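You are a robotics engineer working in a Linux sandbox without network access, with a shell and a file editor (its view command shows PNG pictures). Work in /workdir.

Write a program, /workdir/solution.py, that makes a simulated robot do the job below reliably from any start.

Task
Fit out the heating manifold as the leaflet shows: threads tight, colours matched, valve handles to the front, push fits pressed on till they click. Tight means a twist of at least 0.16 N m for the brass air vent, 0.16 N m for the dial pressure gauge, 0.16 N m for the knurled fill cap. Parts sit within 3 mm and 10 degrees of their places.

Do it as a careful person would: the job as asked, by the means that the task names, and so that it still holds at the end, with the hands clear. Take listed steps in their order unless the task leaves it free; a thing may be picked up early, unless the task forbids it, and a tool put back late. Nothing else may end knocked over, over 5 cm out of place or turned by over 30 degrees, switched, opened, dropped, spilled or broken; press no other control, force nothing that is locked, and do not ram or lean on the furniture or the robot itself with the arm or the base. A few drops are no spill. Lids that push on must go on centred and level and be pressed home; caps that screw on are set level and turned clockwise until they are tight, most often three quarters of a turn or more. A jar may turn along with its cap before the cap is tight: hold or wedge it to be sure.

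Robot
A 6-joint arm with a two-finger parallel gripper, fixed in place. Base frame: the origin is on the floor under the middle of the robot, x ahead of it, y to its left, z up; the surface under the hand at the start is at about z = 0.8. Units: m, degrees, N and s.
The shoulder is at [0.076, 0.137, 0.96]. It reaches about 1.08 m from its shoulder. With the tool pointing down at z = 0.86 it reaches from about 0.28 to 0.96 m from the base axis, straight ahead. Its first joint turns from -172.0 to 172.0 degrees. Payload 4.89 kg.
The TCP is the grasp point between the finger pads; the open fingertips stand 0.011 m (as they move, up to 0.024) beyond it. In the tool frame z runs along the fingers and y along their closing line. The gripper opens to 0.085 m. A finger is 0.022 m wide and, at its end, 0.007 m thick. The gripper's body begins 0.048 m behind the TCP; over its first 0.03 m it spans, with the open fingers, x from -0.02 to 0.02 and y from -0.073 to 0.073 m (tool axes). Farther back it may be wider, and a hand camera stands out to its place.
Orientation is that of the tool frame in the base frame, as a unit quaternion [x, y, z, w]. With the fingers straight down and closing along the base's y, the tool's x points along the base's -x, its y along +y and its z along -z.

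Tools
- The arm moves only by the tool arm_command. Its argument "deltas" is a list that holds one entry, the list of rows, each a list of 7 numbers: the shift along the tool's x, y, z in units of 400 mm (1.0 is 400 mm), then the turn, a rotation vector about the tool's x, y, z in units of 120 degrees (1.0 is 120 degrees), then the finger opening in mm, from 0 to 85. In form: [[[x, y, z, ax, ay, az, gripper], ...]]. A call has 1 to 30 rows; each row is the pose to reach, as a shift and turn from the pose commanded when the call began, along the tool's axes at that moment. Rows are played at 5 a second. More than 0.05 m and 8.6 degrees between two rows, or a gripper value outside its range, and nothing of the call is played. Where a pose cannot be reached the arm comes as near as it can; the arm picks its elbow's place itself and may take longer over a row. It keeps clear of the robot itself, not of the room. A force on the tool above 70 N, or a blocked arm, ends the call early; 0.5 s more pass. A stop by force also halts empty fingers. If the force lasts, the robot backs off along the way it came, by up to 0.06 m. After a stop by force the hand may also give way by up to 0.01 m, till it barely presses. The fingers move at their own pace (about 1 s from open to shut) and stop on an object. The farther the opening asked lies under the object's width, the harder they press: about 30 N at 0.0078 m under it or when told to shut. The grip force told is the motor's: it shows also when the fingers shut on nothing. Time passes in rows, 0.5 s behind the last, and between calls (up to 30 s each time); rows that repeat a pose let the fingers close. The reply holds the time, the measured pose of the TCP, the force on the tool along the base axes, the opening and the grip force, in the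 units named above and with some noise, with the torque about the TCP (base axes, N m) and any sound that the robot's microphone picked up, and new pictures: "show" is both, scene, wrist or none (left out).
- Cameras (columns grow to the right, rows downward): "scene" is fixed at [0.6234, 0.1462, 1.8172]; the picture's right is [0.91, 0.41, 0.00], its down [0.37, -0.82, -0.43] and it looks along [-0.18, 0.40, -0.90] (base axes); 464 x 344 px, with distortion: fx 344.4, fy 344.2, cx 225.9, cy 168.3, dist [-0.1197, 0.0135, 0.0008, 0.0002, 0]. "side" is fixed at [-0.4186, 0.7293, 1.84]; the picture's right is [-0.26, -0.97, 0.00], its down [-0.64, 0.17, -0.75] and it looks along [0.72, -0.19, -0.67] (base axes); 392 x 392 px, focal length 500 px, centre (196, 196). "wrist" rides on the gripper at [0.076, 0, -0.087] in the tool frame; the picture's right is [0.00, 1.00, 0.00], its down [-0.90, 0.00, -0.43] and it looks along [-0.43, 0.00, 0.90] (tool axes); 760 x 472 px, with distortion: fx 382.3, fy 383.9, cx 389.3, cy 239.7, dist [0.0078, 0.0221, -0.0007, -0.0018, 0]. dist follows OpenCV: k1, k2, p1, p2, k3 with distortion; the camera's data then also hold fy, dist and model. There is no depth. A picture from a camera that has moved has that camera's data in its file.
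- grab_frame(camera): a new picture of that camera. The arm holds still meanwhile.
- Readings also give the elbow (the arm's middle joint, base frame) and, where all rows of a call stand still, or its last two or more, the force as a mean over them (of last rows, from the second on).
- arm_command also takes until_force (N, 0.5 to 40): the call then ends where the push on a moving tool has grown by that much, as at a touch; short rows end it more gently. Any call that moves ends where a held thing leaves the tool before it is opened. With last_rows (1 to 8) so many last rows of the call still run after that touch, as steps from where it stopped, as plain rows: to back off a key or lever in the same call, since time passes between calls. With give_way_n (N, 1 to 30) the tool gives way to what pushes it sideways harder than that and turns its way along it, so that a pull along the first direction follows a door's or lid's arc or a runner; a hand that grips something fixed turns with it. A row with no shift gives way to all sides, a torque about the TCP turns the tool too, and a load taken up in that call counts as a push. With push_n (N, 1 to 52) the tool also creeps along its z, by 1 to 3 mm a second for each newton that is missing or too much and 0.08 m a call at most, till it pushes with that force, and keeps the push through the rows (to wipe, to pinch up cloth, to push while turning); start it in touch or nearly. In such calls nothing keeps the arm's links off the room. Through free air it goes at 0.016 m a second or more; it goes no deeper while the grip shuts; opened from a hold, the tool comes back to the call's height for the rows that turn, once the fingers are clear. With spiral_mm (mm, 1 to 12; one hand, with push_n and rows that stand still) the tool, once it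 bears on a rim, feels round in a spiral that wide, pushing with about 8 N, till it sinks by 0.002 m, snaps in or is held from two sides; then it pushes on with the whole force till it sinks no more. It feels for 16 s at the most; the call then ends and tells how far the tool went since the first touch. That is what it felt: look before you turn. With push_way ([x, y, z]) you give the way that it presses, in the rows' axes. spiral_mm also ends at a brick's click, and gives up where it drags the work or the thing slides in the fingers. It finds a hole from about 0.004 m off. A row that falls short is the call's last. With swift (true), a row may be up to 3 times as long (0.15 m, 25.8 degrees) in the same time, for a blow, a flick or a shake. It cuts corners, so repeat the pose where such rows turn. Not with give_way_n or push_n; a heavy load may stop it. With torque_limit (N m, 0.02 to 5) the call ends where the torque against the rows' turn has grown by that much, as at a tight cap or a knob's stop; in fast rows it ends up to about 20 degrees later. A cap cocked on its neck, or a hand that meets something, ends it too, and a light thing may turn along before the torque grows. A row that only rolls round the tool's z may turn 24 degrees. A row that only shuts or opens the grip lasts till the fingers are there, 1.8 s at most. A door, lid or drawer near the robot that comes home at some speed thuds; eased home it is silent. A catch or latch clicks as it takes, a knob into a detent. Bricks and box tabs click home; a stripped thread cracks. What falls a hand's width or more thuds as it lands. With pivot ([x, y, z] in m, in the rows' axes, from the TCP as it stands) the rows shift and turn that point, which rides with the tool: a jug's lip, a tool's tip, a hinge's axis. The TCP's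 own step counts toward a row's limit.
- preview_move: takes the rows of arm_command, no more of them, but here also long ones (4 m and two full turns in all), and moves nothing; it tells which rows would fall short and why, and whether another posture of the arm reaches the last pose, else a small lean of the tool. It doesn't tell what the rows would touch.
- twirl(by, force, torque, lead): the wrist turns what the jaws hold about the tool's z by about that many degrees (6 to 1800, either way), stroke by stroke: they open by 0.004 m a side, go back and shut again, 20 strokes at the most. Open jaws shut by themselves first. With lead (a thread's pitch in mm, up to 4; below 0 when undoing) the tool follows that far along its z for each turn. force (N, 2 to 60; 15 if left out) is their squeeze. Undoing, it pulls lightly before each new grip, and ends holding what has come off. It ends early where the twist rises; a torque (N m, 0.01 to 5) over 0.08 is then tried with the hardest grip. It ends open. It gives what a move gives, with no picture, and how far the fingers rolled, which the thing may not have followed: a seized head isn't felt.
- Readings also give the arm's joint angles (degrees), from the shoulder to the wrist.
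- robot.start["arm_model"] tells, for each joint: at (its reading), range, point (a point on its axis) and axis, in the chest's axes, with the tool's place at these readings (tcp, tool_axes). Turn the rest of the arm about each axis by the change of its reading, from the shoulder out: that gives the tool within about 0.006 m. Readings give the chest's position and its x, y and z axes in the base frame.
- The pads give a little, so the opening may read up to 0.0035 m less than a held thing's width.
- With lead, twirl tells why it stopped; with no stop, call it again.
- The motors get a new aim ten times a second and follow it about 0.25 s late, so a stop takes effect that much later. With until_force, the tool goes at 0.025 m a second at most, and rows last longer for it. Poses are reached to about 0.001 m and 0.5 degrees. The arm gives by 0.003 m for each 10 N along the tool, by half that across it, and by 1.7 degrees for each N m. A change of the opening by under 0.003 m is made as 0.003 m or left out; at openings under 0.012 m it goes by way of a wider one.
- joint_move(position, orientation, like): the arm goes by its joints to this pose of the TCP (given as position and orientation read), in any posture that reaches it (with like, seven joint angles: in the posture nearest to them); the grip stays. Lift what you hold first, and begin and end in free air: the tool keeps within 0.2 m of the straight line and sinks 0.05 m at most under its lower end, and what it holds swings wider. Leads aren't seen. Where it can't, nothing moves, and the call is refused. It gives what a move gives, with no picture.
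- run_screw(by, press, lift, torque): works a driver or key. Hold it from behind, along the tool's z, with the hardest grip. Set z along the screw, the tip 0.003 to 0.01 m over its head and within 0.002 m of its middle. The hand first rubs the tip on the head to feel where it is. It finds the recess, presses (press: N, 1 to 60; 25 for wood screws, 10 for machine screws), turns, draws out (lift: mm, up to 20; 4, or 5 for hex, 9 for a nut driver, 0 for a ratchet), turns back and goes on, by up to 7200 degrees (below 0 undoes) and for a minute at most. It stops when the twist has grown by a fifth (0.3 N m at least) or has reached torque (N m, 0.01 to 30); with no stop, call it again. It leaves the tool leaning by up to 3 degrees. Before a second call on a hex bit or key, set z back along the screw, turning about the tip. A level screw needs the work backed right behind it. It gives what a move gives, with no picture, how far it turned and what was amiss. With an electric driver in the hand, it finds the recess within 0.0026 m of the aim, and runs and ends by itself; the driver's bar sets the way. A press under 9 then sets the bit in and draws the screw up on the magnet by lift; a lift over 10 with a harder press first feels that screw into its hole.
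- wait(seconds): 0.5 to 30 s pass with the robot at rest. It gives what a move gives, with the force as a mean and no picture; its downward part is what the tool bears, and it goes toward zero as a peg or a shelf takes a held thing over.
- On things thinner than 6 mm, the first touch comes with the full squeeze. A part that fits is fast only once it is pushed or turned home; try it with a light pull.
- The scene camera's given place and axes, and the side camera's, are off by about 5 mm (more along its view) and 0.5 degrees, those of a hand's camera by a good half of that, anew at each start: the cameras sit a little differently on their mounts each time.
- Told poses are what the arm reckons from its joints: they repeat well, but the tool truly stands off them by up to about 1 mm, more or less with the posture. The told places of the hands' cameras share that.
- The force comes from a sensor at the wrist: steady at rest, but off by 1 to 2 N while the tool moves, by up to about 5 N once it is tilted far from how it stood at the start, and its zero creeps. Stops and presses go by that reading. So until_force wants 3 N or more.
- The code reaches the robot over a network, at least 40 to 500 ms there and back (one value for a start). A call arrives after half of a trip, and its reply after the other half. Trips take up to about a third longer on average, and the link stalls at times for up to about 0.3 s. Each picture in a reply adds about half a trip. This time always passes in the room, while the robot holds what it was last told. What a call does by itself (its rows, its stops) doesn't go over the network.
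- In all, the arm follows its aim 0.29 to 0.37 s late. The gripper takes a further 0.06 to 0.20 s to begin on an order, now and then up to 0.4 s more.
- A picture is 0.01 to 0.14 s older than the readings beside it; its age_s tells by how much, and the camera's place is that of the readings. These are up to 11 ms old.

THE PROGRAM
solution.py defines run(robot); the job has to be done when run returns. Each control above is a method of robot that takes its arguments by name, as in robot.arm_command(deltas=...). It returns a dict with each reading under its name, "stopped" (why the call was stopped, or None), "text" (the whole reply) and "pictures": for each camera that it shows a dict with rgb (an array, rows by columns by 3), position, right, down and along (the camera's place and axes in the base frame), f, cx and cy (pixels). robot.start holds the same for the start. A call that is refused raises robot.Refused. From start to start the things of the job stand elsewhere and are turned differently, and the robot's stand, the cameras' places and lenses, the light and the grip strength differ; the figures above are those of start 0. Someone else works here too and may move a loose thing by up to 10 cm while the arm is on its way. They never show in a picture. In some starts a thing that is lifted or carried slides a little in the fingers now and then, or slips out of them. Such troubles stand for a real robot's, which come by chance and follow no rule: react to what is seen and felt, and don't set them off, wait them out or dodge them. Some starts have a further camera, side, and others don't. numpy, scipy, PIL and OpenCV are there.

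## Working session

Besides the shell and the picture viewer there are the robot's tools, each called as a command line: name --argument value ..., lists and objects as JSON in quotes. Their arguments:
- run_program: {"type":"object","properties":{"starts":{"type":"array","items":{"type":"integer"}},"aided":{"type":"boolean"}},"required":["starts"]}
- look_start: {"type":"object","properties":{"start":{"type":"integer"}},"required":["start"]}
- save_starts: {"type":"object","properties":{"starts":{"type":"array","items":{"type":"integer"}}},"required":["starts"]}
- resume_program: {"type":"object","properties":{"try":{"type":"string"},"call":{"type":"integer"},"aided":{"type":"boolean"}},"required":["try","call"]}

Start 0 reads:
time: 0.0
position: [0.5547, 0.0792, 1.1734]
orientation: [-0.001, 1.0, 0.0, 0.0]
force: [0.0, 0.0, 0.0]
wrist_torque: [0.0, 0.0, 0.0]
gripper_width: 0.0852
grasp_force: 0.0
joint angles: [-6.5, -1.1, 0.0, 86.7, 85.6, 90.0, -6.5]
elbow: [0.0518, 0.008, 1.3851]
chest position: [0.0, 0.0, 0.9599]
chest axes: [[1.0, 0.0004, 0.0], [-0.0004, 1.0, 0.0], [0.0, 0.0, 1.0]]
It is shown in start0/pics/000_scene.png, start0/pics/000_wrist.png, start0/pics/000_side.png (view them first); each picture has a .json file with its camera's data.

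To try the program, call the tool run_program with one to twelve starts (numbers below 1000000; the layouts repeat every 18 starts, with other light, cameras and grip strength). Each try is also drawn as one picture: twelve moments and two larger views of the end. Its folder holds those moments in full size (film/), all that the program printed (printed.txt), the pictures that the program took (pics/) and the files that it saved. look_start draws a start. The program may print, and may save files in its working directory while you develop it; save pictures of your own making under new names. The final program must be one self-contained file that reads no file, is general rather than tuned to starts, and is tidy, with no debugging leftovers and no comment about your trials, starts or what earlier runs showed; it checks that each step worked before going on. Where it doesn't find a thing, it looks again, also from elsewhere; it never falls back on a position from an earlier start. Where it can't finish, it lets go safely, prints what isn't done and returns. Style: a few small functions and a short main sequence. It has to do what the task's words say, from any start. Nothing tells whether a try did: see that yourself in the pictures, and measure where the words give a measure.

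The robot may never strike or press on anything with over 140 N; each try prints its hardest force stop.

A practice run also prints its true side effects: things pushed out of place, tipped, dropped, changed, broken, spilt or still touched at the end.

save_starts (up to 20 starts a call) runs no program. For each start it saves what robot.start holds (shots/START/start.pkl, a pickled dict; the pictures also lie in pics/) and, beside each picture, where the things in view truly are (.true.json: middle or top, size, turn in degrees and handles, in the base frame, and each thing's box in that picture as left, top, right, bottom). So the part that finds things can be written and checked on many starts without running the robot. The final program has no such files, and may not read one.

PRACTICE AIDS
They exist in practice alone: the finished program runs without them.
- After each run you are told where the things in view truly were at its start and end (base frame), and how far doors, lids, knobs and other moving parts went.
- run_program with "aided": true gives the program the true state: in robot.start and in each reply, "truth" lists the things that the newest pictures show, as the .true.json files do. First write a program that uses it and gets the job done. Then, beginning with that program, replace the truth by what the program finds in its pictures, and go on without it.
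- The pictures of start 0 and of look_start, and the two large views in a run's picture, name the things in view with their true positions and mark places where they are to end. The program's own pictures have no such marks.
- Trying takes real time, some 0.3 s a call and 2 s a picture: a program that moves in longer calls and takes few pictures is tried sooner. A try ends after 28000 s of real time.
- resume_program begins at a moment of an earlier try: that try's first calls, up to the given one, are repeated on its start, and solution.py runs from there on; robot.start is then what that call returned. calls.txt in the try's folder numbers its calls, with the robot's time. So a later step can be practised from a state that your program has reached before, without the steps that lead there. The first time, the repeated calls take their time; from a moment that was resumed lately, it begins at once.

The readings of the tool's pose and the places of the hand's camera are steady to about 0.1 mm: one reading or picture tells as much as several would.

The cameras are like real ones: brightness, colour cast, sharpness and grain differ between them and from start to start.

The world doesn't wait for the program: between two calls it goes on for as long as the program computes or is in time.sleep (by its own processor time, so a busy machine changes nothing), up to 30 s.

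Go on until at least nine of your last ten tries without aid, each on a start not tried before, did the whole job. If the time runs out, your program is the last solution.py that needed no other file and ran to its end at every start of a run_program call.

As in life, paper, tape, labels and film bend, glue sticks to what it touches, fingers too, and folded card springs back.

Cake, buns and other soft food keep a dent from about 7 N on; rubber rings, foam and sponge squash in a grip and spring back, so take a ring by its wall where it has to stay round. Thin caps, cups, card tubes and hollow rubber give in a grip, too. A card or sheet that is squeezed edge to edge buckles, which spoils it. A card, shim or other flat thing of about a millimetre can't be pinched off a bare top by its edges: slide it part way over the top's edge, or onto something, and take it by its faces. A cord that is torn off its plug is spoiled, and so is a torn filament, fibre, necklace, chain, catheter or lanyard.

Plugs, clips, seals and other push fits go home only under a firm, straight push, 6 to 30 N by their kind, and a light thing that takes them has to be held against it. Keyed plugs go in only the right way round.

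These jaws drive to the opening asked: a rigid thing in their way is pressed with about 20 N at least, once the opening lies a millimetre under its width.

```bash
cd /workdir; ls -laR . | head -50; cat start0/pics/*.json; nproc; free -g; python3 -c "import cv2, numpy, scipy; print(cv2.__version__, numpy.__version__, scipy.__version__)"; pip list 2>/dev/null
```

```text
.:
total 16
drwxr-xr-x  4 agent agent 4096 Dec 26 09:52 .
drwxr-xr-x 22 root  root  4096 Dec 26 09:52 ..
drwxr-xr-x  2 agent agent 4096 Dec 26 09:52 pics
drwxr-xr-x  3 agent agent 4096 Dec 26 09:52 start0

./pics:
total 8
drwxr-xr-x 2 agent agent 4096 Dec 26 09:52 .
drwxr-xr-x 4 agent agent 4096 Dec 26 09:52 ..

./start0:
total 12
drwxr-xr-x 3 agent agent 4096 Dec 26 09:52 .
drwxr-xr-x 4 agent agent 4096 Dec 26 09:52 ..
drwxr-xr-x 2 agent agent 4096 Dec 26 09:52 pics

./start0/pics:
total 1008
drwxr-xr-x 2 agent agent   4096 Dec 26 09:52 .
drwxr-xr-x 3 agent agent   4096 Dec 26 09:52 ..
-rw-r--r-- 1 agent agent    275 Jan  1  1970 000_scene.json
-rw-r--r-- 1 agent agent 275490 Jan  1  1970 000_scene.png
-rw-r--r-- 1 agent agent    198 Jan  1  1970 000_side.json
-rw-r--r-- 1 agent agent 266224 Jan  1  1970 000_side.png
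-rw-r--r-- 1 agent agent    272 Jan  1  1970 000_wrist.json
-rw-r--r-- 1 agent agent 462897 Jan  1  1970 000_wrist.png
{"position": [0.6234, 0.1462, 1.8172], "right": [0.9141, 0.4056, 0.0], "down": [0.3656, -0.8239, -0.4331], "along": [-0.1756, 0.3958, -0.9014], "f": 344.4, "cx": 225.9, "cy": 168.3, "fy": 344.2, "dist": [-0.1197, 0.0135, 0.0008, 0.0002, 0], "model": "radial", "age_s": 0.034}{"position": [-0.4186, 0.7293, 1.84], "right": [-0.2604, -0.9655, 0.0], "down": [-0.6422, 0.1732, -0.7467], "along": [0.7209, -0.1945, -0.6652], "f": 499.5, "cx": 196.0, "cy": 196.0, "age_s": 0.029}{"position": [0.4785, 0.0785, 1.26], "right": [-0.002, 1.0, -0.0014], "down": [0.9024, 0.0024, 0.4309], "along": [0.4309, -0.0004, -0.9024], "f": 382.3, "cx": 389.3, "cy": 239.7, "fy": 383.9, "dist": [0.0078, 0.0221, -0.0007, -0.0018, 0], "model": "radial", "age_s": 0.02}2
               total        used        free      shared  buff/cache   available
Mem:               3           0           3           0           0           3
Swap:              0           0           0
4.12.0 2.3.5 1.16.1
```

View /workdir/start0/pics/000_scene.png

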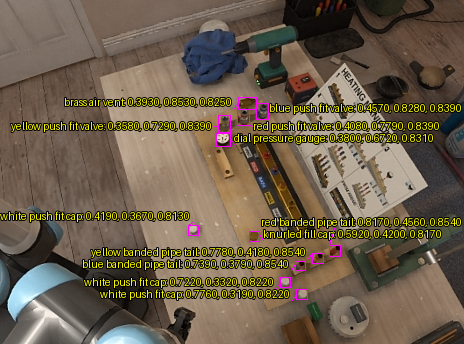

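View /workdir/start0/pics/000_wrist.png

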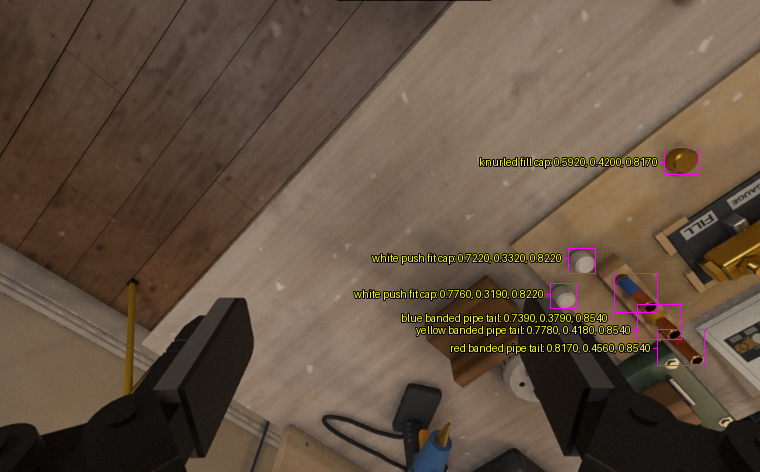

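View /workdir/start0/pics/000_side.png

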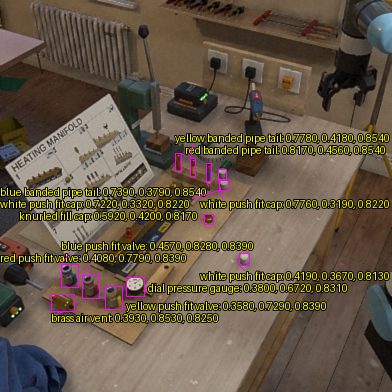

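save_starts --starts '[0,1,2,3,4,5,6,7,8,9,10,11,12,13,14,15,16,17]'

```text
shots/0: start.pkl, pics/000_scene.true.json, pics/000_wrist.true.json, pics/000_side.true.json
shots/1: start.pkl, pics/000_scene.true.json, pics/000_wrist.true.json, pics/000_side.true.json
shots/2: start.pkl, pics/000_scene.true.json, pics/000_wrist.true.json, pics/000_side.true.json
shots/3: start.pkl, pics/000_scene.true.json, pics/000_wrist.true.json, pics/000_side.true.json
shots/4: start.pkl, pics/000_scene.true.json, pics/000_wrist.true.json, pics/000_side.true.json
shots/5: start.pkl, pics/000_scene.true.json, pics/000_wrist.true.json, pics/000_side.true.json
shots/6: start.pkl, pics/000_scene.true.json, pics/000_wrist.true.json, pics/000_side.true.json
shots/7: start.pkl, pics/000_scene.true.json, pics/000_wrist.true.json, pics/000_side.true.json
shots/8: start.pkl, pics/000_scene.true.json, pics/000_wrist.true.json, pics/000_side.true.json
shots/9: start.pkl, pics/000_scene.true.json, pics/000_wrist.true.json, pics/000_side.true.json
shots/10: start.pkl, pics/000_scene.true.json, pics/000_wrist.true.json, pics/000_side.true.json
shots/11: start.pkl, pics/000_scene.true.json, pics/000_wrist.true.json, pics/000_side.true.json
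shots/12: start.pkl, pics/000_scene.true.json, pics/000_wrist.true.json, pics/000_side.true.json
shots/13: start.pkl, pics/000_scene.true.json, pics/000_wrist.true.json, pics/000_side.true.json
shots/14: start.pkl, pics/000_scene.true.json, pics/000_wrist.true.json, pics/000_side.true.json
shots/15: start.pkl, pics/000_scene.true.json, pics/000_wrist.true.json, pics/000_side.true.json
shots/16: start.pkl, pics/000_scene.true.json, pics/000_wrist.true.json, pics/000_side.true.json
shots/17: start.pkl, pics/000_scene.true.json, pics/000_wrist.true.json, pics/000_side.true.json
```

look_start --start 1

```text
time: 0.0
position: [0.5373, 0.1592, 1.0924]
orientation: [0.0, 1.0, 0.0, 0.0]
force: [0.0, 0.0, 0.0]
wrist_torque: [0.0, 0.0, 0.0]
gripper_width: 0.0851
grasp_force: 0.0
joint angles: [3.0, -0.5, 0.0, 97.9, 97.4, 90.0, 3.0]
elbow: [0.056, 0.0073, 1.3849]
chest position: [-0.0, -0.0001, 0.9599]
chest axes: [[1.0, 0.0, 0.0], [0.0, 1.0, 0.0], [0.0, 0.0, 1.0]]
pictures: runs/002_start1/pics/000_scene.png, runs/002_start1/pics/000_wrist.png, runs/002_start1/pics/000_side.png
```

```bash
cd /workdir; ls -R shots/0 runs; cat shots/0/pics/000_scene.true.json; echo; python3 -c "
import pickle
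s=pickle.load(open('shots/0/start.pkl','rb'))
for k,v in s.items():
    if k=='pictures':
        for c,p in v.items(): print(c,{a:(b.shape if a=='rgb' else b) for a,b in p.items()})
    else: print(k,':',v)
"
```

```text
runs:
002_start1

runs/002_start1:
pics

runs/002_start1/pics:
000_scene.json
000_scene.png
000_side.json
000_side.png
000_wrist.json
000_wrist.png

shots/0:
pics
start.pkl

shots/0/pics:
000_scene.json
000_scene.png
000_scene.true.json
000_side.json
000_side.png
000_side.true.json
000_wrist.json
000_wrist.png
000_wrist.true.json
{"time_s": 0.0, "things": [{"name": "brass air vent", "centre": [0.393, 0.853, 0.825], "size": [0.032, 0.032, 0.067], "yaw": -135.0, "tilt": 90, "foot_top_z": [0.809, 0.841], "box": [238, 97, 256, 109]}, {"name": "dial pressure gauge", "centre": [0.38, 0.672, 0.831], "size": [0.044, 0.044, 0.044], "yaw": 82.0, "tilt": 0, "foot_top_z": [0.809, 0.853], "box": [216, 133, 230, 146]}, {"name": "knurled fill cap", "centre": [0.592, 0.42, 0.817], "size": [0.027, 0.027, 0.017], "yaw": -166.0, "tilt": 0, "foot_top_z": [0.809, 0.826], "box": [249, 231, 259, 241]}, {"name": "red push fit valve", "centre": [0.408, 0.779, 0.839], "size": [0.026, 0.038, 0.06], "yaw": -45.0, "tilt": 0, "foot_top_z": [0.809, 0.869], "box": [237, 109, 249, 125]}, {"name": "blue push fit valve", "centre": [0.457, 0.828, 0.839], "size": [0.026, 0.038, 0.06], "yaw": -45.0, "tilt": 0, "foot_top_z": [0.809, 0.869], "box": [256, 103, 268, 119]}, {"name": "yellow push fit valve", "centre": [0.358, 0.729, 0.839], "size": [0.026, 0.038, 0.06], "yaw": -45.0, "tilt": 0, "foot_top_z": [0.809, 0.869], "box": [218, 115, 230, 132]}, {"name": "red banded pipe tail", "centre": [0.817, 0.456, 0.854], "size": [0.015, 0.015, 0.09], "yaw": -45.0, "tilt": 0, "foot_top_z": [0.809, 0.899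], "box": [329, 245, 340, 256]}, {"name": "blue banded pipe tail", "centre": [0.739, 0.379, 0.854], "size": [0.015, 0.015, 0.09], "yaw": -45.0, "tilt": 0, "foot_top_z": [0.809, 0.899], "box": [295, 261, 305, 270]}, {"name": "yellow banded pipe tail", "centre": [0.778, 0.418, 0.854], "size": [0.015, 0.015, 0.09], "yaw": -45.0, "tilt": 0, "foot_top_z": [0.809, 0.899], "box": [312, 253, 323, 263]}, {"name": "white push fit cap", "centre": [0.419, 0.367, 0.813], "size": [0.025, 0.025, 0.026], "yaw": -158.0, "tilt": 0, "foot_top_z": [0.8, 0.826], "box": [188, 225, 198, 235]}, {"name": "white push fit cap", "centre": [0.776, 0.319, 0.822], "size": [0.025, 0.025, 0.026], "yaw": -143.0, "tilt": 0, "foot_top_z": [0.809, 0.835], "box": [296, 289, 307, 299]}, {"name": "white push fit cap", "centre": [0.722, 0.332, 0.822], "size": [0.025, 0.025, 0.026], "yaw": 134.0, "tilt": 0, "foot_top_z": [0.809, 0.835], "box": [280, 277, 290, 287]}]}
stopped : None
text : time: 0.0
position: [0.5547, 0.0792, 1.1734]
orientation: [-0.001, 1.0, 0.0, 0.0]
force: [0.0, 0.0, 0.0]
wrist_torque: [0.0, 0.0, 0.0]
gripper_width: 0.0852
grasp_force: 0.0
joint angles: [-6.5, -1.1, 0.0, 86.7, 85.6, 90.0, -6.5]
elbow: [0.0518, 0.008, 1.3851]
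chest position: [0.0, 0.0, 0.9599]
chest axes: [[1.0, 0.0004, 0.0], [-0.0004, 1.0, 0.0], [0.0, 0.0, 1.0]]
time : 0.0
position : [0.5547, 0.0792, 1.1734]
orientation : [-0.001, 1.0, 0.0, 0.0]
force : [0.0, 0.0, 0.0]
wrist_torque : [0.0, 0.0, 0.0]
gripper_width : 0.0852
grasp_force : 0.0
joint angles : [-6.5, -1.1, 0.0, 86.7, 85.6, 90.0, -6.5]
elbow : [0.0518, 0.008, 1.3851]
chest position : [0.0, 0.0, 0.9599]
chest axes : [[1.0, 0.0004, 0.0], [-0.0004, 1.0, 0.0], [0.0, 0.0, 1.0]]
scene {'position': array([0.6234, 0.1462, 1.8172]), 'right': array([0.9141, 0.4056, 0.    ]), 'down': array([ 0.3656, -0.8239, -0.4331]), 'along': array([-0.1756,  0.3958, -0.9014]), 'f': 344.4, 'cx': 225.9, 'cy': 168.3, 'fy': 344.2, 'dist': array([-0.1197,  0.0135,  0.0008,  0.0002,  0.    ]), 'model': 'radial', 'age_s': 0.034, 'rgb': (344, 464, 3)}
wrist {'position': array([0.4785, 0.0785, 1.26  ]), 'right': array([-0.002 ,  1.    , -0.0014]), 'down': array([0.9024, 0.0024, 0.4309]), 'along': array([ 4.309e-01, -4.000e-04, -9.024e-01]), 'f': 382.3, 'cx': 389.3, 'cy': 239.7, 'fy': 383.9, 'dist': array([ 0.0078,  0.0221, -0.0007, -0.0018,  0.    ]), 'model': 'radial', 'age_s': 0.02, 'rgb': (472, 760, 3)}
side {'position': array([-0.4186,  0.7293,  1.84  ]), 'right': array([-0.2604, -0.9655,  0.    ]), 'down': array([-0.6422,  0.1732, -0.7467]), 'along': array([ 0.7209, -0.1945, -0.6652]), 'f': 499.5, 'cx': 196.0, 'cy': 196.0, 'age_s': 0.029, 'rgb': (392, 392, 3)}
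arm_model : {'at': [-6.46, -1.13, 0.0, 86.68, 85.59, 90.02, -6.53], 'range': [[-170.0, 170.0], [-95.0, 112.0], [0.0, 0.0], [2.0, 164.0], [-66.0, 273.0], [-170.0, 170.0], [-175.0, 175.0]], 'point': [[0.06, 0.0, 0.0], [0.0755, 0.1371, 0.0], [0.0755, 0.1371, 0.0], [0.0525, 0.0079, 0.4249], [0.4408, -0.036, 0.4553], [0.4551, 0.0901, 0.4553], [0.5545, 0.0789, 0.3554]], 'axis': [[0.0, 0.0, 1.0], [0.1124, 0.9937, 0.0], [0.0, 0.0, 0.0], [0.1124, 0.9937, 0.0], [-0.1124, -0.9937, 0.0], [-0.9937, 0.1124, -0.0005], [0.0005, -0.0004, -1.0]], 'slides': [False, False, False, False, False, False, False], 'tcp': [0.5546, 0.0788, 0.2133], 'tool_axes': [[-1.0, -0.0012, -0.0005], [-0.0012, 1.0, -0.0004], [0.0005, -0.0004, -1.0]]}
```

```bash
cd /workdir; mkdir -p v; python3 -c "
import pickle,cv2,numpy as np
ims=[]
for i in range(18):
    s=pickle.load(open(f'shots/{i}/start.pkl','rb'))
    print(i,s['position'],s['orientation'],[(c,p['rgb'].shape,round(p['f']),np.round(p['position'],2).tolist()) for c,p in s['pictures'].items()])
    im=s['pictures']['scene']['rgb'][...,::-1].copy()
    im=cv2.resize(im,(464,344));cv2.putText(im,str(i),(5,20),0,0.7,(0,255,0),2)
    ims.append(im)
for k in range(2):
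    cv2.imwrite(f'v/scenes{k}.png',np.vstack([np.hstack(ims[k*9+r*3:k*9+r*3+3]) for r in range(3)]))
"
```

```text
0 [0.5547, 0.0792, 1.1734] [-0.001, 1.0, 0.0, 0.0] [('scene', (344, 464, 3), 344, [0.62, 0.15, 1.82]), ('wrist', (472, 760, 3), 382, [0.48, 0.08, 1.26]), ('side', (392, 392, 3), 500, [-0.42, 0.73, 1.84])]
1 [0.5373, 0.1592, 1.0924] [0.0, 1.0, 0.0, 0.0] [('scene', (344, 464, 3), 320, [0.2, 0.27, 1.84]), ('wrist', (472, 760, 3), 382, [0.46, 0.16, 1.18]), ('side', (392, 392, 3), 538, [-0.55, 0.43, 1.79])]
2 [0.074, 0.5554, 1.1302] [0.0, 1.0, 0.0, 0.0] [('scene', (344, 464, 3), 362, [0.58, -0.08, 1.69]), ('wrist', (472, 760, 3), 382, [-0.0, 0.55, 1.22]), ('side', (392, 392, 3), 538, [0.64, -0.55, 2.27])]
3 [0.3867, 0.4347, 1.0939] [0.0, 1.0, 0.0, 0.0] [('scene', (344, 464, 3), 377, [0.54, 0.64, 1.8]), ('wrist', (472, 760, 3), 382, [0.31, 0.44, 1.18]), ('side', (392, 392, 3), 400, [-0.26, 0.71, 1.44])]
4 [0.119, 0.4365, 1.1629] [0.0, 1.0, 0.0, 0.0] [('scene', (344, 464, 3), 380, [0.24, 0.36, 1.86]), ('wrist', (472, 760, 3), 382, [0.04, 0.44, 1.25]), ('side', (392, 392, 3), 402, [0.74, -0.26, 1.63])]
5 [0.0454, 0.5584, 1.1347] [0.0, 1.0, 0.0, 0.0] [('scene', (344, 464, 3), 397, [0.45, 0.16, 1.84]), ('wrist', (472, 760, 3), 382, [-0.03, 0.56, 1.22]), ('side', (392, 392, 3), 473, [-0.11, 0.81, 1.62])]
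6 [0.2002, 0.3955, 1.164] [0.0, 1.0, 0.0, 0.0] [('scene', (344, 464, 3), 339, [0.41, 0.41, 1.85]), ('wrist', (472, 760, 3), 382, [0.12, 0.39, 1.25]), ('side', (392, 392, 3), 538, [-0.32, 0.82, 1.84])]
7 [0.6268, 0.1304, 1.0711] [-0.001, 1.0, 0.0, 0.0] [('scene', (344, 464, 3), 337, [0.21, 0.34, 1.77]), ('wrist', (472, 760, 3), 382, [0.55, 0.13, 1.16]), ('side', (392, 392, 3), 538, [-0.4, 0.82, 1.63])]
8 [0.4152, 0.4764, 1.1036] [-0.001, 1.0, -0.001, -0.001] [('scene', (344, 464, 3), 328, [0.56, 0.51, 1.78]), ('wrist', (472, 760, 3), 382, [0.34, 0.48, 1.19]), ('side', (392, 392, 3), 383, [-0.39, 0.53, 1.44])]
9 [0.5065, 0.1315, 1.1191] [-0.001, 1.0, 0.0, 0.0] [('scene', (344, 464, 3), 347, [0.24, 0.16, 1.85]), ('wrist', (472, 760, 3), 382, [0.43, 0.13, 1.21]), ('side', (392, 392, 3), 388, [-0.31, 0.54, 1.7])]
10 [0.5081, 0.3293, 1.0988] [-0.001, 1.0, 0.0, 0.001] [('scene', (344, 464, 3), 333, [0.13, 0.56, 1.83]), ('wrist', (472, 760, 3), 382, [0.43, 0.33, 1.19]), ('side', (392, 392, 3), 538, [-0.48, 0.61, 1.89])]
11 [0.3176, 0.4, 1.0882] [0.0, 1.0, 0.0, 0.0] [('scene', (344, 464, 3), 336, [0.53, 0.19, 1.76]), ('wrist', (472, 760, 3), 382, [0.24, 0.4, 1.18]), ('side', (392, 392, 3), 538, [0.76, -0.66, 2.07])]
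12 [0.2406, 0.3847, 1.0716] [0.0, 1.0, 0.0, 0.0] [('scene', (344, 464, 3), 355, [0.54, 0.18, 1.85]), ('wrist', (472, 760, 3), 382, [0.16, 0.38, 1.16]), ('side', (392, 392, 3), 538, [0.72, -0.55, 1.78])]
13 [0.3959, 0.3809, 1.1078] [-0.001, 1.0, -0.002, 0.0] [('scene', (344, 464, 3), 336, [0.28, 0.39, 1.82]), ('wrist', (472, 760, 3), 382, [0.32, 0.38, 1.2]), ('side', (392, 392, 3), 418, [-0.11, 0.82, 1.54])]
14 [0.4387, 0.3621, 1.097] [0.0, 1.0, 0.0, -0.001] [('scene', (344, 464, 3), 308, [0.2, 0.54, 1.76]), ('wrist', (472, 760, 3), 382, [0.36, 0.36, 1.18]), ('side', (392, 392, 3), 396, [0.92, 0.41, 1.66])]
15 [0.2733, 0.5012, 1.0925] [0.0, 1.0, 0.0, 0.0] [('scene', (344, 464, 3), 320, [0.24, 0.54, 1.79]), ('wrist', (472, 760, 3), 382, [0.2, 0.5, 1.18]), ('side', (392, 392, 3), 393, [0.6, -0.09, 1.46])]
16 [0.5646, 0.1869, 1.1312] [0.0, 1.0, -0.001, 0.0] [('scene', (344, 464, 3), 329, [0.18, 0.29, 1.81]), ('wrist', (472, 760, 3), 382, [0.49, 0.19, 1.22]), ('side', (392, 392, 3), 368, [-0.22, 0.67, 1.57])]
17 [0.0526, 0.5607, 1.1567] [0.0, 1.0, 0.0, 0.0] [('scene', (344, 464, 3), 347, [0.52, 0.22, 1.8]), ('wrist', (472, 760, 3), 382, [-0.02, 0.56, 1.24]), ('side', (392, 392, 3), 489, [0.52, -0.41, 1.76])]
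```

View /workdir/v/scenes0.png

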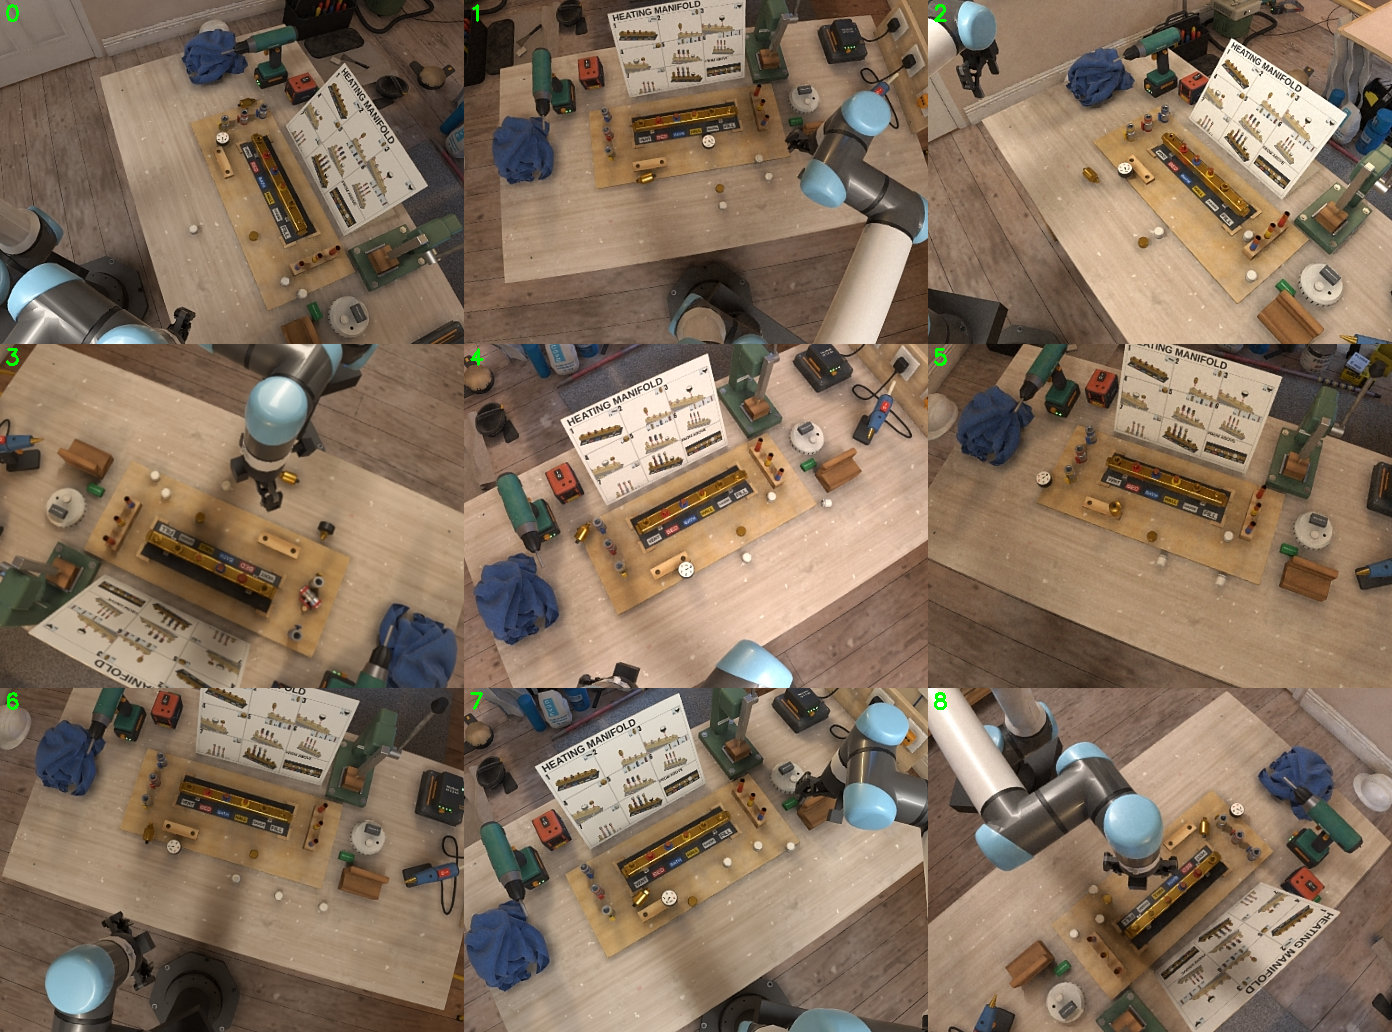

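View /workdir/v/scenes1.png

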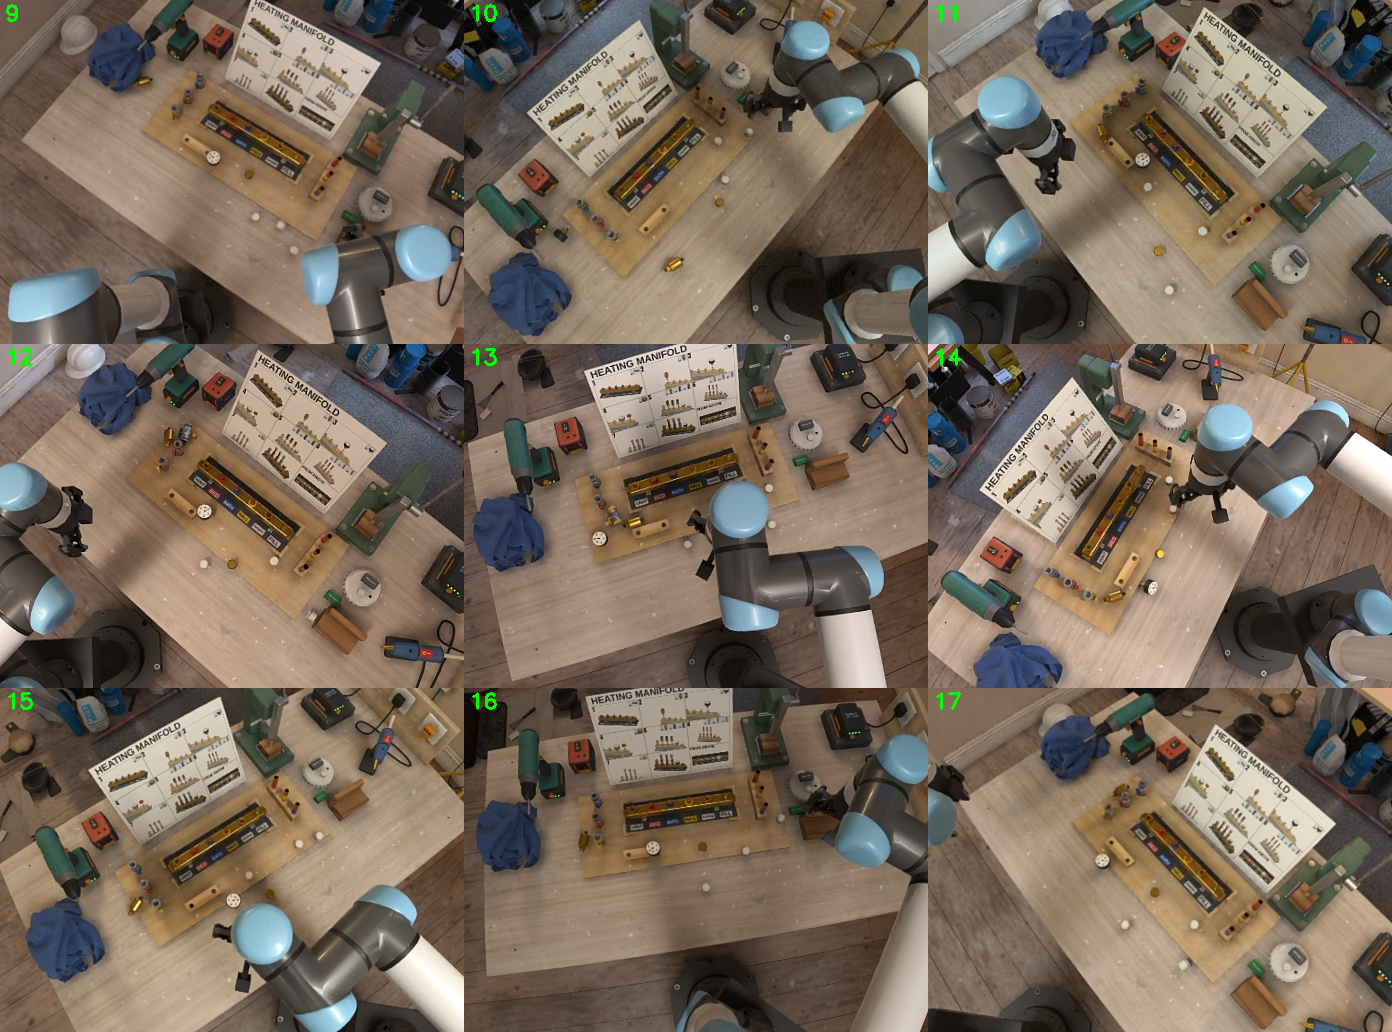

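```bash
cd /workdir; python3 -c "
import json,glob
for i in range(18):
    d={}
    for f in sorted(glob.glob(f'shots/{i}/pics/*.true.json')):
        for t in json.load(open(f))['things']:
            d[(t['name'],tuple(t['centre']))]=t
    print('---',i)
    for k,t in sorted(d.items()):
        print(' ',t['name'][:18].ljust(18),t['centre'],t['size'],t['yaw'],t['tilt'],t['foot_top_z'], {a:b for a,b in t.items() if a not in ('name','centre','size','yaw','tilt','foot_top_z','box')} or '')
" > v/truth.txt; head -80 v/truth.txt
```

```text
--- 0
  blue banded pipe t [0.739, 0.379, 0.854] [0.015, 0.015, 0.09] -45.0 0 [0.809, 0.899] 
  blue push fit valv [0.457, 0.828, 0.839] [0.026, 0.038, 0.06] -45.0 0 [0.809, 0.869] 
  brass air vent     [0.393, 0.853, 0.825] [0.032, 0.032, 0.067] -135.0 90 [0.809, 0.841] 
  dial pressure gaug [0.38, 0.672, 0.831] [0.044, 0.044, 0.044] 82.0 0 [0.809, 0.853] 
  knurled fill cap   [0.592, 0.42, 0.817] [0.027, 0.027, 0.017] -166.0 0 [0.809, 0.826] 
  red banded pipe ta [0.817, 0.456, 0.854] [0.015, 0.015, 0.09] -45.0 0 [0.809, 0.899] 
  red push fit valve [0.408, 0.779, 0.839] [0.026, 0.038, 0.06] -45.0 0 [0.809, 0.869] 
  white push fit cap [0.419, 0.367, 0.813] [0.025, 0.025, 0.026] -158.0 0 [0.8, 0.826] 
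  white push fit cap [0.722, 0.332, 0.822] [0.025, 0.025, 0.026] 134.0 0 [0.809, 0.835] 
  white push fit cap [0.776, 0.319, 0.822] [0.025, 0.025, 0.026] -143.0 0 [0.809, 0.835] 
  yellow banded pipe [0.778, 0.418, 0.854] [0.015, 0.015, 0.09] -45.0 0 [0.809, 0.899] 
  yellow push fit va [0.358, 0.729, 0.839] [0.026, 0.038, 0.06] -45.0 0 [0.809, 0.869] 
--- 1
  blue banded pipe t [0.668, 0.308, 0.854] [0.015, 0.015, 0.09] -45.0 0 [0.809, 0.899] 
  blue push fit valv [0.387, 0.757, 0.839] [0.026, 0.038, 0.06] -45.0 0 [0.809, 0.869] 
  brass air vent     [0.292, 0.517, 0.825] [0.032, 0.032, 0.067] -35.0 90 [0.809, 0.841] 
  dial pressure gaug [0.507, 0.419, 0.831] [0.044, 0.044, 0.044] 53.0 0 [0.809, 0.853] 
  green block batter [0.757, 0.219, 0.808] [0.046, 0.026, 0.017] -45.0 0 [0.8, 0.817] 
  grey block battery [0.863, 0.255, 0.839] [0.046, 0.026, 0.017] -45.0 0 [0.831, 0.848] 
  knurled fill cap   [0.407, 0.305, 0.808] [0.027, 0.027, 0.017] 101.0 0 [0.8, 0.817] 
  oak moulding       [0.75, 0.127, 0.84] [0.12, 0.07, 0.08] -45.0 0 [0.8, 0.88] 
  red banded pipe ta [0.746, 0.385, 0.854] [0.015, 0.015, 0.09] -45.0 0 [0.809, 0.899] 
  red push fit valve [0.337, 0.708, 0.839] [0.026, 0.038, 0.06] -45.0 0 [0.809, 0.869] Traceback (most recent call last):
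  File "<string>", line 10, in <module>
    print(' ',t['name'][:18].ljust(18),t['centre'],t['size'],t['yaw'],t['tilt'],t['foot_top_z'], {a:b for a,b in t.items() if a not in ('name','centre','size','yaw','tilt','foot_top_z','box')} or '')
                                                   ~^^^^^^^^
KeyError: 'size'
```

```bash
cd /workdir; python3 -c "
import json,glob
other={}
for i in range(18):
    d={}
    for f in sorted(glob.glob(f'shots/{i}/pics/*.true.json')):
        for t in json.load(open(f))['things']:
            d[(t['name'],tuple(t.get('centre',t.get('top',[]))))]=t
    print('---',i)
    for k,t in sorted(d.items()):
        if not any(w in t['name'] for w in ('tail','valve','vent','gauge','cap')):
            other[t['name']]=(i,t); continue
        if 'tail' in t['name'] and t['tilt']==0 and 'red' not in t['name']: continue
        if 'valve' in t['name'] and t['tilt']==0 and 'red' not in t['name'] and t['yaw']==-45: continue
        print(' ',t['name'][:12].ljust(12),*t['centre'],t['yaw'],t['tilt'],*t['foot_top_z'])
for k,v in other.items(): print(v)
" > v/truth.txt; cat v/truth.txt
```

```text
--- 0
  brass air ve 0.393 0.853 0.825 -135.0 90 0.809 0.841
  dial pressur 0.38 0.672 0.831 82.0 0 0.809 0.853
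  knurled fill 0.592 0.42 0.817 -166.0 0 0.809 0.826
  red banded p 0.817 0.456 0.854 -45.0 0 0.809 0.899
  red push fit 0.408 0.779 0.839 -45.0 0 0.809 0.869
  white push f 0.419 0.367 0.813 -158.0 0 0.8 0.826
  white push f 0.722 0.332 0.822 134.0 0 0.809 0.835
  white push f 0.776 0.319 0.822 -143.0 0 0.809 0.835
--- 1
  brass air ve 0.292 0.517 0.825 -35.0 90 0.809 0.841
  dial pressur 0.507 0.419 0.831 53.0 0 0.809 0.853
  knurled fill 0.407 0.305 0.808 101.0 0 0.8 0.817
  red banded p 0.746 0.385 0.854 -45.0 0 0.809 0.899
  red push fit 0.337 0.708 0.839 -45.0 0 0.809 0.869
  white push f 0.365 0.265 0.813 -150.0 0 0.8 0.826
  white push f 0.532 0.194 0.813 46.0 0 0.8 0.826
  white push f 0.561 0.254 0.822 100.0 0 0.809 0.835
--- 2
  brass air ve 0.305 0.531 0.816 51.0 90 0.794 0.838
  dial pressur 0.408 0.544 0.831 83.0 0 0.809 0.853
  knurled fill 0.492 0.339 0.808 43.0 0 0.8 0.817
  red banded p 0.852 0.421 0.854 -45.0 0 0.809 0.899
  red push fit 0.443 0.743 0.839 -45.0 0 0.809 0.869
  white push f 0.529 0.37 0.813 -160.0 0 0.8 0.826
  white push f 0.767 0.385 0.822 142.0 0 0.809 0.835
  white push f 0.773 0.274 0.822 38.0 0 0.809 0.835
--- 3
  brass air ve 0.244 0.371 0.816 -133.0 90 0.798 0.834
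  dial pressur 0.212 0.549 0.822 -42.0 92 0.792 0.852
  knurled fill 0.509 0.396 0.817 -29.0 0 0.809 0.826
  red banded p 0.746 0.386 0.854 -45.0 0 0.809 0.899
  red push fit 0.321 0.693 0.822 22.0 90 0.808 0.836
  white push f 0.412 0.333 0.813 -6.0 0 0.8 0.826
  white push f 0.574 0.303 0.822 -45.0 0 0.809 0.835
  white push f 0.587 0.245 0.822 -9.0 0 0.809 0.835
--- 4
  brass air ve 0.427 0.735 0.825 173.0 90 0.809 0.841
  dial pressur 0.405 0.419 0.831 104.0 0 0.809 0.853
  knurled fill 0.56 0.301 0.817 171.0 0 0.809 0.826
  red banded p 0.817 0.315 0.854 -45.0 0 0.809 0.899
  red push fit 0.408 0.637 0.839 -45.0 0 0.809 0.869
  white push f 0.49 0.268 0.813 168.0 0 0.8 0.826
  white push f 0.684 0.24 0.822 150.0 0 0.809 0.835
  white push f 0.717 0.074 0.812 -164.0 90 0.795 0.83
--- 5
  brass air ve 0.509 0.578 0.844 -145.0 0 0.811 0.878
  dial pressur 0.358 0.746 0.831 168.0 0 0.809 0.853
  knurled fill 0.572 0.476 0.817 -157.0 0 0.809 0.826
  red banded p 0.887 0.456 0.854 -45.0 0 0.809 0.899
  red push fit 0.479 0.779 0.839 -45.0 0 0.809 0.869
  white push f 0.569 0.404 0.812 135.0 90 0.797 0.827
  white push f 0.688 0.293 0.812 -48.0 90 0.797 0.827
  white push f 0.759 0.39 0.822 0.0 0 0.809 0.835
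--- 6
  brass air ve 0.283 0.68 0.825 -106.0 90 0.809 0.841
  dial pressur 0.334 0.602 0.822 -69.0 0 0.8 0.844
  knurled fill 0.539 0.47 0.817 77.0 0 0.809 0.826
  red banded p 0.781 0.491 0.854 -45.0 0 0.809 0.899
  red push fit 0.373 0.814 0.839 -45.0 0 0.809 0.869
  white push f 0.454 0.43 0.813 43.0 0 0.8 0.826
  white push f 0.545 0.323 0.813 -93.0 0 0.8 0.826
  white push f 0.648 0.228 0.813 18.0 0 0.8 0.826
--- 7
  brass air ve 0.353 0.519 0.825 65.0 90 0.802 0.848
  dial pressur 0.368 0.439 0.833 -45.0 0 0.811 0.855
  knurled fill 0.38 0.376 0.817 24.0 0 0.809 0.826
  red banded p 0.746 0.315 0.854 -45.0 0 0.809 0.899
  red push fit 0.337 0.637 0.839 -45.0 0 0.809 0.869
  white push f 0.513 0.304 0.822 130.0 0 0.809 0.835
  white push f 0.585 0.227 0.822 128.0 0 0.809 0.835
  white push f 0.606 0.131 0.822 28.0 0 0.809 0.835
--- 8
  brass air ve 0.203 0.647 0.825 -1.0 90 0.809 0.841
  dial pressur 0.147 0.744 0.831 -149.0 0 0.809 0.853
  knurled fill 0.444 0.368 0.817 53.0 0 0.809 0.826
  red banded p 0.64 0.421 0.854 -45.0 0 0.809 0.899
  red push fit 0.231 0.743 0.839 -45.0 0 0.809 0.869
  white push f 0.419 0.325 0.822 31.0 0 0.809 0.835
  white push f 0.503 0.353 0.822 116.0 0 0.809 0.835
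  white push f 0.551 0.282 0.822 -102.0 0 0.809 0.835
--- 9
  brass air ve 0.09 0.851 0.816 98.0 90 0.796 0.836
  dial pressur 0.276 0.514 0.831 -86.0 0 0.809 0.853
  knurled fill 0.376 0.448 0.817 -40.0 0 0.809 0.826
  red banded p 0.64 0.421 0.854 -45.0 0 0.809 0.899
  red push fit 0.231 0.743 0.839 -45.0 0 0.809 0.869
  white push f 0.366 0.314 0.813 -171.0 0 0.8 0.826
  white push f 0.435 0.274 0.812 137.0 88 0.799 0.825
  white push f 0.456 0.194 0.813 -161.0 0 0.8 0.826
--- 10
  brass air ve 0.166 0.59 0.816 -149.0 90 0.797 0.835
  dial pressur 0.274 0.928 0.822 -131.0 92 0.79 0.854
  knurled fill 0.351 0.44 0.808 37.0 0 0.8 0.817
  red banded p 0.71 0.492 0.854 -45.0 0 0.809 0.899
  red push fit 0.302 0.814 0.839 -45.0 0 0.809 0.869
  white push f 0.422 0.417 0.813 -51.0 0 0.8 0.826
  white push f 0.553 0.432 0.822 -148.0 0 0.809 0.835
  white push f 0.582 0.325 0.822 -83.0 0 0.809 0.835
--- 11
  brass air ve 0.353 0.596 0.826 114.0 93 0.808 0.844
  dial pressur 0.484 0.509 0.831 -170.0 0 0.809 0.853
  knurled fill 0.547 0.256 0.808 -2.0 0 0.8 0.817
  red banded p 0.817 0.385 0.854 -45.0 0 0.809 0.899
  red push fit 0.408 0.708 0.839 -45.0 0 0.809 0.869
  white push f 0.505 0.436 0.822 82.0 0 0.809 0.835
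  white push f 0.582 0.153 0.813 120.0 0 0.8 0.826
  white push f 0.667 0.317 0.822 -135.0 0 0.809 0.835
--- 12
  blue push fi 0.466 0.738 0.82 163.0 90 0.803 0.837
  brass air ve 0.415 0.726 0.825 -3.0 90 0.806 0.843
  dial pressur 0.513 0.462 0.831 168.0 0 0.809 0.853
  knurled fill 0.581 0.306 0.817 -47.0 0 0.809 0.826
  red banded p 0.852 0.35 0.854 -45.0 0 0.809 0.899
  red push fit 0.443 0.672 0.839 -45.0 0 0.809 0.869
  white push f 0.5 0.314 0.813 39.0 0 0.8 0.826
  white push f 0.702 0.305 0.822 -104.0 0 0.809 0.835
  white push f 0.794 0.141 0.812 48.0 90 0.797 0.827
--- 13
  brass air ve 0.367 0.627 0.825 -42.0 90 0.809 0.841
  dial pressur 0.277 0.687 0.831 -90.0 0 0.809 0.853
  knurled fill 0.477 0.334 0.808 149.0 0 0.8 0.817
  red banded p 0.781 0.421 0.854 -45.0 0 0.809 0.899
  red push fit 0.373 0.743 0.839 -45.0 0 0.809 0.869
  white push f 0.384 0.453 0.813 -125.0 0 0.8 0.826
  white push f 0.554 0.254 0.813 -96.0 0 0.8 0.826
  white push f 0.651 0.31 0.822 132.0 0 0.809 0.835
  yellow push  0.356 0.693 0.822 143.0 90 0.808 0.835
--- 14
  brass air ve 0.307 0.63 0.825 -88.0 90 0.809 0.841
  dial pressur 0.312 0.528 0.817 32.0 57 0.784 0.85
  knurled fill 0.398 0.465 0.813 -14.0 27 0.797 0.829
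  red banded p 0.781 0.421 0.854 -45.0 0 0.809 0.899
  red push fit 0.373 0.743 0.839 -45.0 0 0.809 0.869
  white push f 0.524 0.383 0.822 -89.0 0 0.809 0.835
  white push f 0.571 0.279 0.812 -59.0 90 0.795 0.83
  white push f 0.626 0.365 0.822 40.0 0 0.809 0.835
--- 15
  brass air ve 0.31 0.837 0.825 67.0 90 0.806 0.843
  dial pressur 0.384 0.551 0.822 73.0 0 0.8 0.844
  knurled fill 0.431 0.444 0.808 69.0 0 0.8 0.817
  red banded p 0.781 0.491 0.854 -45.0 0 0.809 0.899
  red push fit 0.373 0.814 0.839 -45.0 0 0.809 0.869
  white push f 0.47 0.518 0.822 44.0 0 0.809 0.835
  white push f 0.602 0.38 0.822 20.0 0 0.809 0.835
  white push f 0.643 0.32 0.822 160.0 0 0.809 0.835
--- 16
  brass air ve 0.224 0.743 0.825 27.0 90 0.809 0.841
  dial pressur 0.332 0.544 0.833 -45.0 0 0.811 0.855
  knurled fill 0.433 0.43 0.817 -130.0 0 0.809 0.826
  red banded p 0.711 0.421 0.854 -45.0 0 0.809 0.899
  red push fit 0.302 0.743 0.839 -45.0 0 0.809 0.869
  white push f 0.334 0.346 0.813 -126.0 0 0.8 0.826
  white push f 0.499 0.313 0.822 -71.0 0 0.809 0.835
  white push f 0.657 0.281 0.822 -65.0 0 0.809 0.835
--- 17
  brass air ve 0.352 0.862 0.825 38.0 90 0.809 0.841
  dial pressur 0.33 0.6 0.822 137.0 0 0.8 0.844
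  knurled fill 0.494 0.522 0.817 -48.0 0 0.809 0.826
  red banded p 0.781 0.491 0.854 -45.0 0 0.809 0.899
  red push fit 0.373 0.814 0.839 -45.0 0 0.809 0.869
  white push f 0.417 0.418 0.813 -6.0 0 0.8 0.826
  white push f 0.588 0.321 0.812 127.0 90 0.797 0.827
  white push f 0.612 0.432 0.822 -81.0 0 0.809 0.835
(16, {'name': 'green block battery', 'centre': [0.721, 0.255, 0.808], 'size': [0.046, 0.026, 0.017], 'yaw': -45.0, 'tilt': 0, 'foot_top_z': [0.8, 0.817], 'box': [426, 249, 465, 289]})
(7, {'name': 'grey block battery', 'centre': [0.863, 0.184, 0.839], 'size': [0.046, 0.026, 0.017], 'yaw': -45.0, 'tilt': 0, 'foot_top_z': [0.831, 0.848], 'box': [413, 350, 460, 393]})
(16, {'name': 'oak moulding', 'centre': [0.714, 0.163, 0.84], 'size': [0.12, 0.07, 0.08], 'yaw': -45.0, 'tilt': 0, 'foot_top_z': [0.8, 0.88], 'box': [312, 212, 428, 345]})
(16, {'name': 'smoke detector test button', 'centre': [0.798, 0.26, 0.834], 'handles': [[0.798, 0.26, 0.839]], 'moves': 'slides', 'axis': [0.0, 0.0, -1.0], 'now': -0.0, 'shut_open': [0.0, 0.004], 'box': [437, 322, 457, 342]})
(4, {'name': 'drill driver chuck', 'centre': [0.337, 0.776, 1.007], 'moves': 'turns', 'axis': [0.71, 0.71, 0.0], 'pivot': [0.368, 0.806, 1.007], 'now': -0.0, 'shut_open': [0.0, 360.0], 'box': [730, 375, 784, 435]})
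(15, {'name': 'heating manifold', 'centre': [0.562, 0.633, 0.851], 'size': [0.36, 0.1, 0.084], 'yaw': -45.0, 'tilt': 0, 'foot_top_z': [0.809, 0.892], 'box': [368, 264, 648, 481]})
(15, {'name': 'manifold kit board', 'centre': [0.537, 0.608, 0.819], 'size': [0.66, 0.28, 0.039], 'yaw': -45.0, 'tilt': 0, 'foot_top_z': [0.8, 0.839], 'box': [229, 61, 787, 488]})
(8, {'name': 'manifold leaflet', 'centre': [0.574, 0.736, 0.933], 'size': [0.42, 0.193, 0.265], 'yaw': -48.0, 'tilt': 0, 'foot_top_z': [0.8, 1.065], 'box': [419, 79, 787, 488]})
(8, {'name': 'arbor press ram', 'centre': [0.781, 0.456, 0.99], 'moves': 'slides', 'axis': [0.0, 0.0, -1.0], 'now': -0.0, 'shut_open': [0.0, 0.04], 'box': [359, 473, 379, 479]})
(16, {'name': 'glue gun switch', 'centre': [0.898, 0.092, 0.949], 'handles': [[0.907, 0.09, 0.955]], 'moves': 'turns', 'axis': [0.26, 0.97, 0.0], 'pivot': [0.898, 0.092, 0.946], 'now': -8.0, 'shut_open': [-8.0, 8.0], 'box': [290, 460, 313, 479]})
```

```bash
mkdir -p /workdir/dev; cd /workdir; cat > dev/base.py <<'EOF'
import numpy as np, cv2, pickle
from scipy.spatial.transform import Rotation as Rot
def unit(v):
    v=np.asarray(v,float); return v/np.linalg.norm(v)
class Arm:
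    def __init__(s, robot):
        s.r=robot; s.last=robot.start
        s.p=np.array(s.last['position']); s.R=Rot.from_quat(s.last['orientation']).as_matrix(); s.g=min(85,s.last['gripper_width']*1000)
    def rows(s, poses, p0=None,R0=None):
        out=[]
        for p,R,g in poses:
            out.append([*(s.R.T@(p-s.p)/0.4), *(np.degrees(Rot.from_matrix(s.R.T@R).as_rotvec())/120), float(g)])
        return [[[float(x) for x in r] for r in out]]
    def move(s,p=None,R=None,g=None,step=0.04,ang=8,hold=0,**kw):
        p=s.p if p is None else np.array(p,float); R=s.R if R is None else R; g=s.g if g is None else g
        rv=Rot.from_matrix(s.R.T@R).as_rotvec()
        n=int(max(1,np.ceil(np.linalg.norm(p-s.p)/step),np.ceil(np.degrees(np.linalg.norm(rv))/ang)))
        ps=[(s.p+(p-s.p)*k/n, s.R@Rot.from_rotvec(rv*k/n).as_matrix(), g) for k in range(1,n+1)]
        ps+= [ps[-1]]*hold
        while ps:
            c,ps=ps[:30],ps[30:]
            k2=dict(kw)
            if ps: k2.pop('show',None)
            s.last=s.r.arm_command(deltas=s.rows(c),**k2)
            s.g=g
            if s.last['stopped']:
                s.sync(); print('STOP',s.last['stopped']); break
            s.p,s.R=c[-1][0],c[-1][1]
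        return s.last
    def sync(s):
        s.p=np.array(s.last['position']); s.R=Rot.from_quat(s.last['orientation']).as_matrix()
def tool(xdir,tilt=0):
    x=unit([xdir[0],xdir[1],0]); z=np.array([0,0,-1.]); y=np.cross(z,x)
    return np.column_stack([x,y,z])@Rot.from_euler('y',tilt,degrees=True).as_matrix()
U=unit([1,-1,0]);V=unit([1,1,0]);Z=np.array([0,0,1.])
CAMP=np.array([0.076,0,-0.087]);CAMA=unit([-0.43,0,0.90])
def look(arm,target,R,dist):
    p=np.array(target)-R@(CAMP+CAMA*dist)
    r=arm.move(p,R,hold=1,show='wrist')
    print('look',np.round(p,3),r['position'],r['joint angles'])
    return r
EOF
cat dev/base.py > solution.py; cat >> solution.py <<'EOF'
def run(robot):
    a=Arm(robot)
    red=[t for t in robot.start['truth'] if t['name']=='red banded pipe tail'][0]['centre']
    M=np.array([red[0]-0.781+0.562,red[1]-0.491+0.633,0.85])
    print(M)
    L=M+V*0.19+Z*0.083
    a.move(a.p*[1,1,0]+Z*1.15)
    R=tool(-V,-28)
    r=look(a,L,R,0.36); print(r['text'])
    for du in (-0.12,0,0.12):
        for dz in (0.05,-0.04):
            look(a,L+U*du+Z*dz+V*dz*0.7,R,0.22)
    a.move(a.p+Z*0.08-V*0.1)
    R=tool(-V,0)
    look(a,M-V*0.05,R,0.4)
    for du in (-0.26,-0.12,0,0.12,0.26):
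        look(a,M+U*du,R,0.22)
EOF
```

```text
(no output)
```

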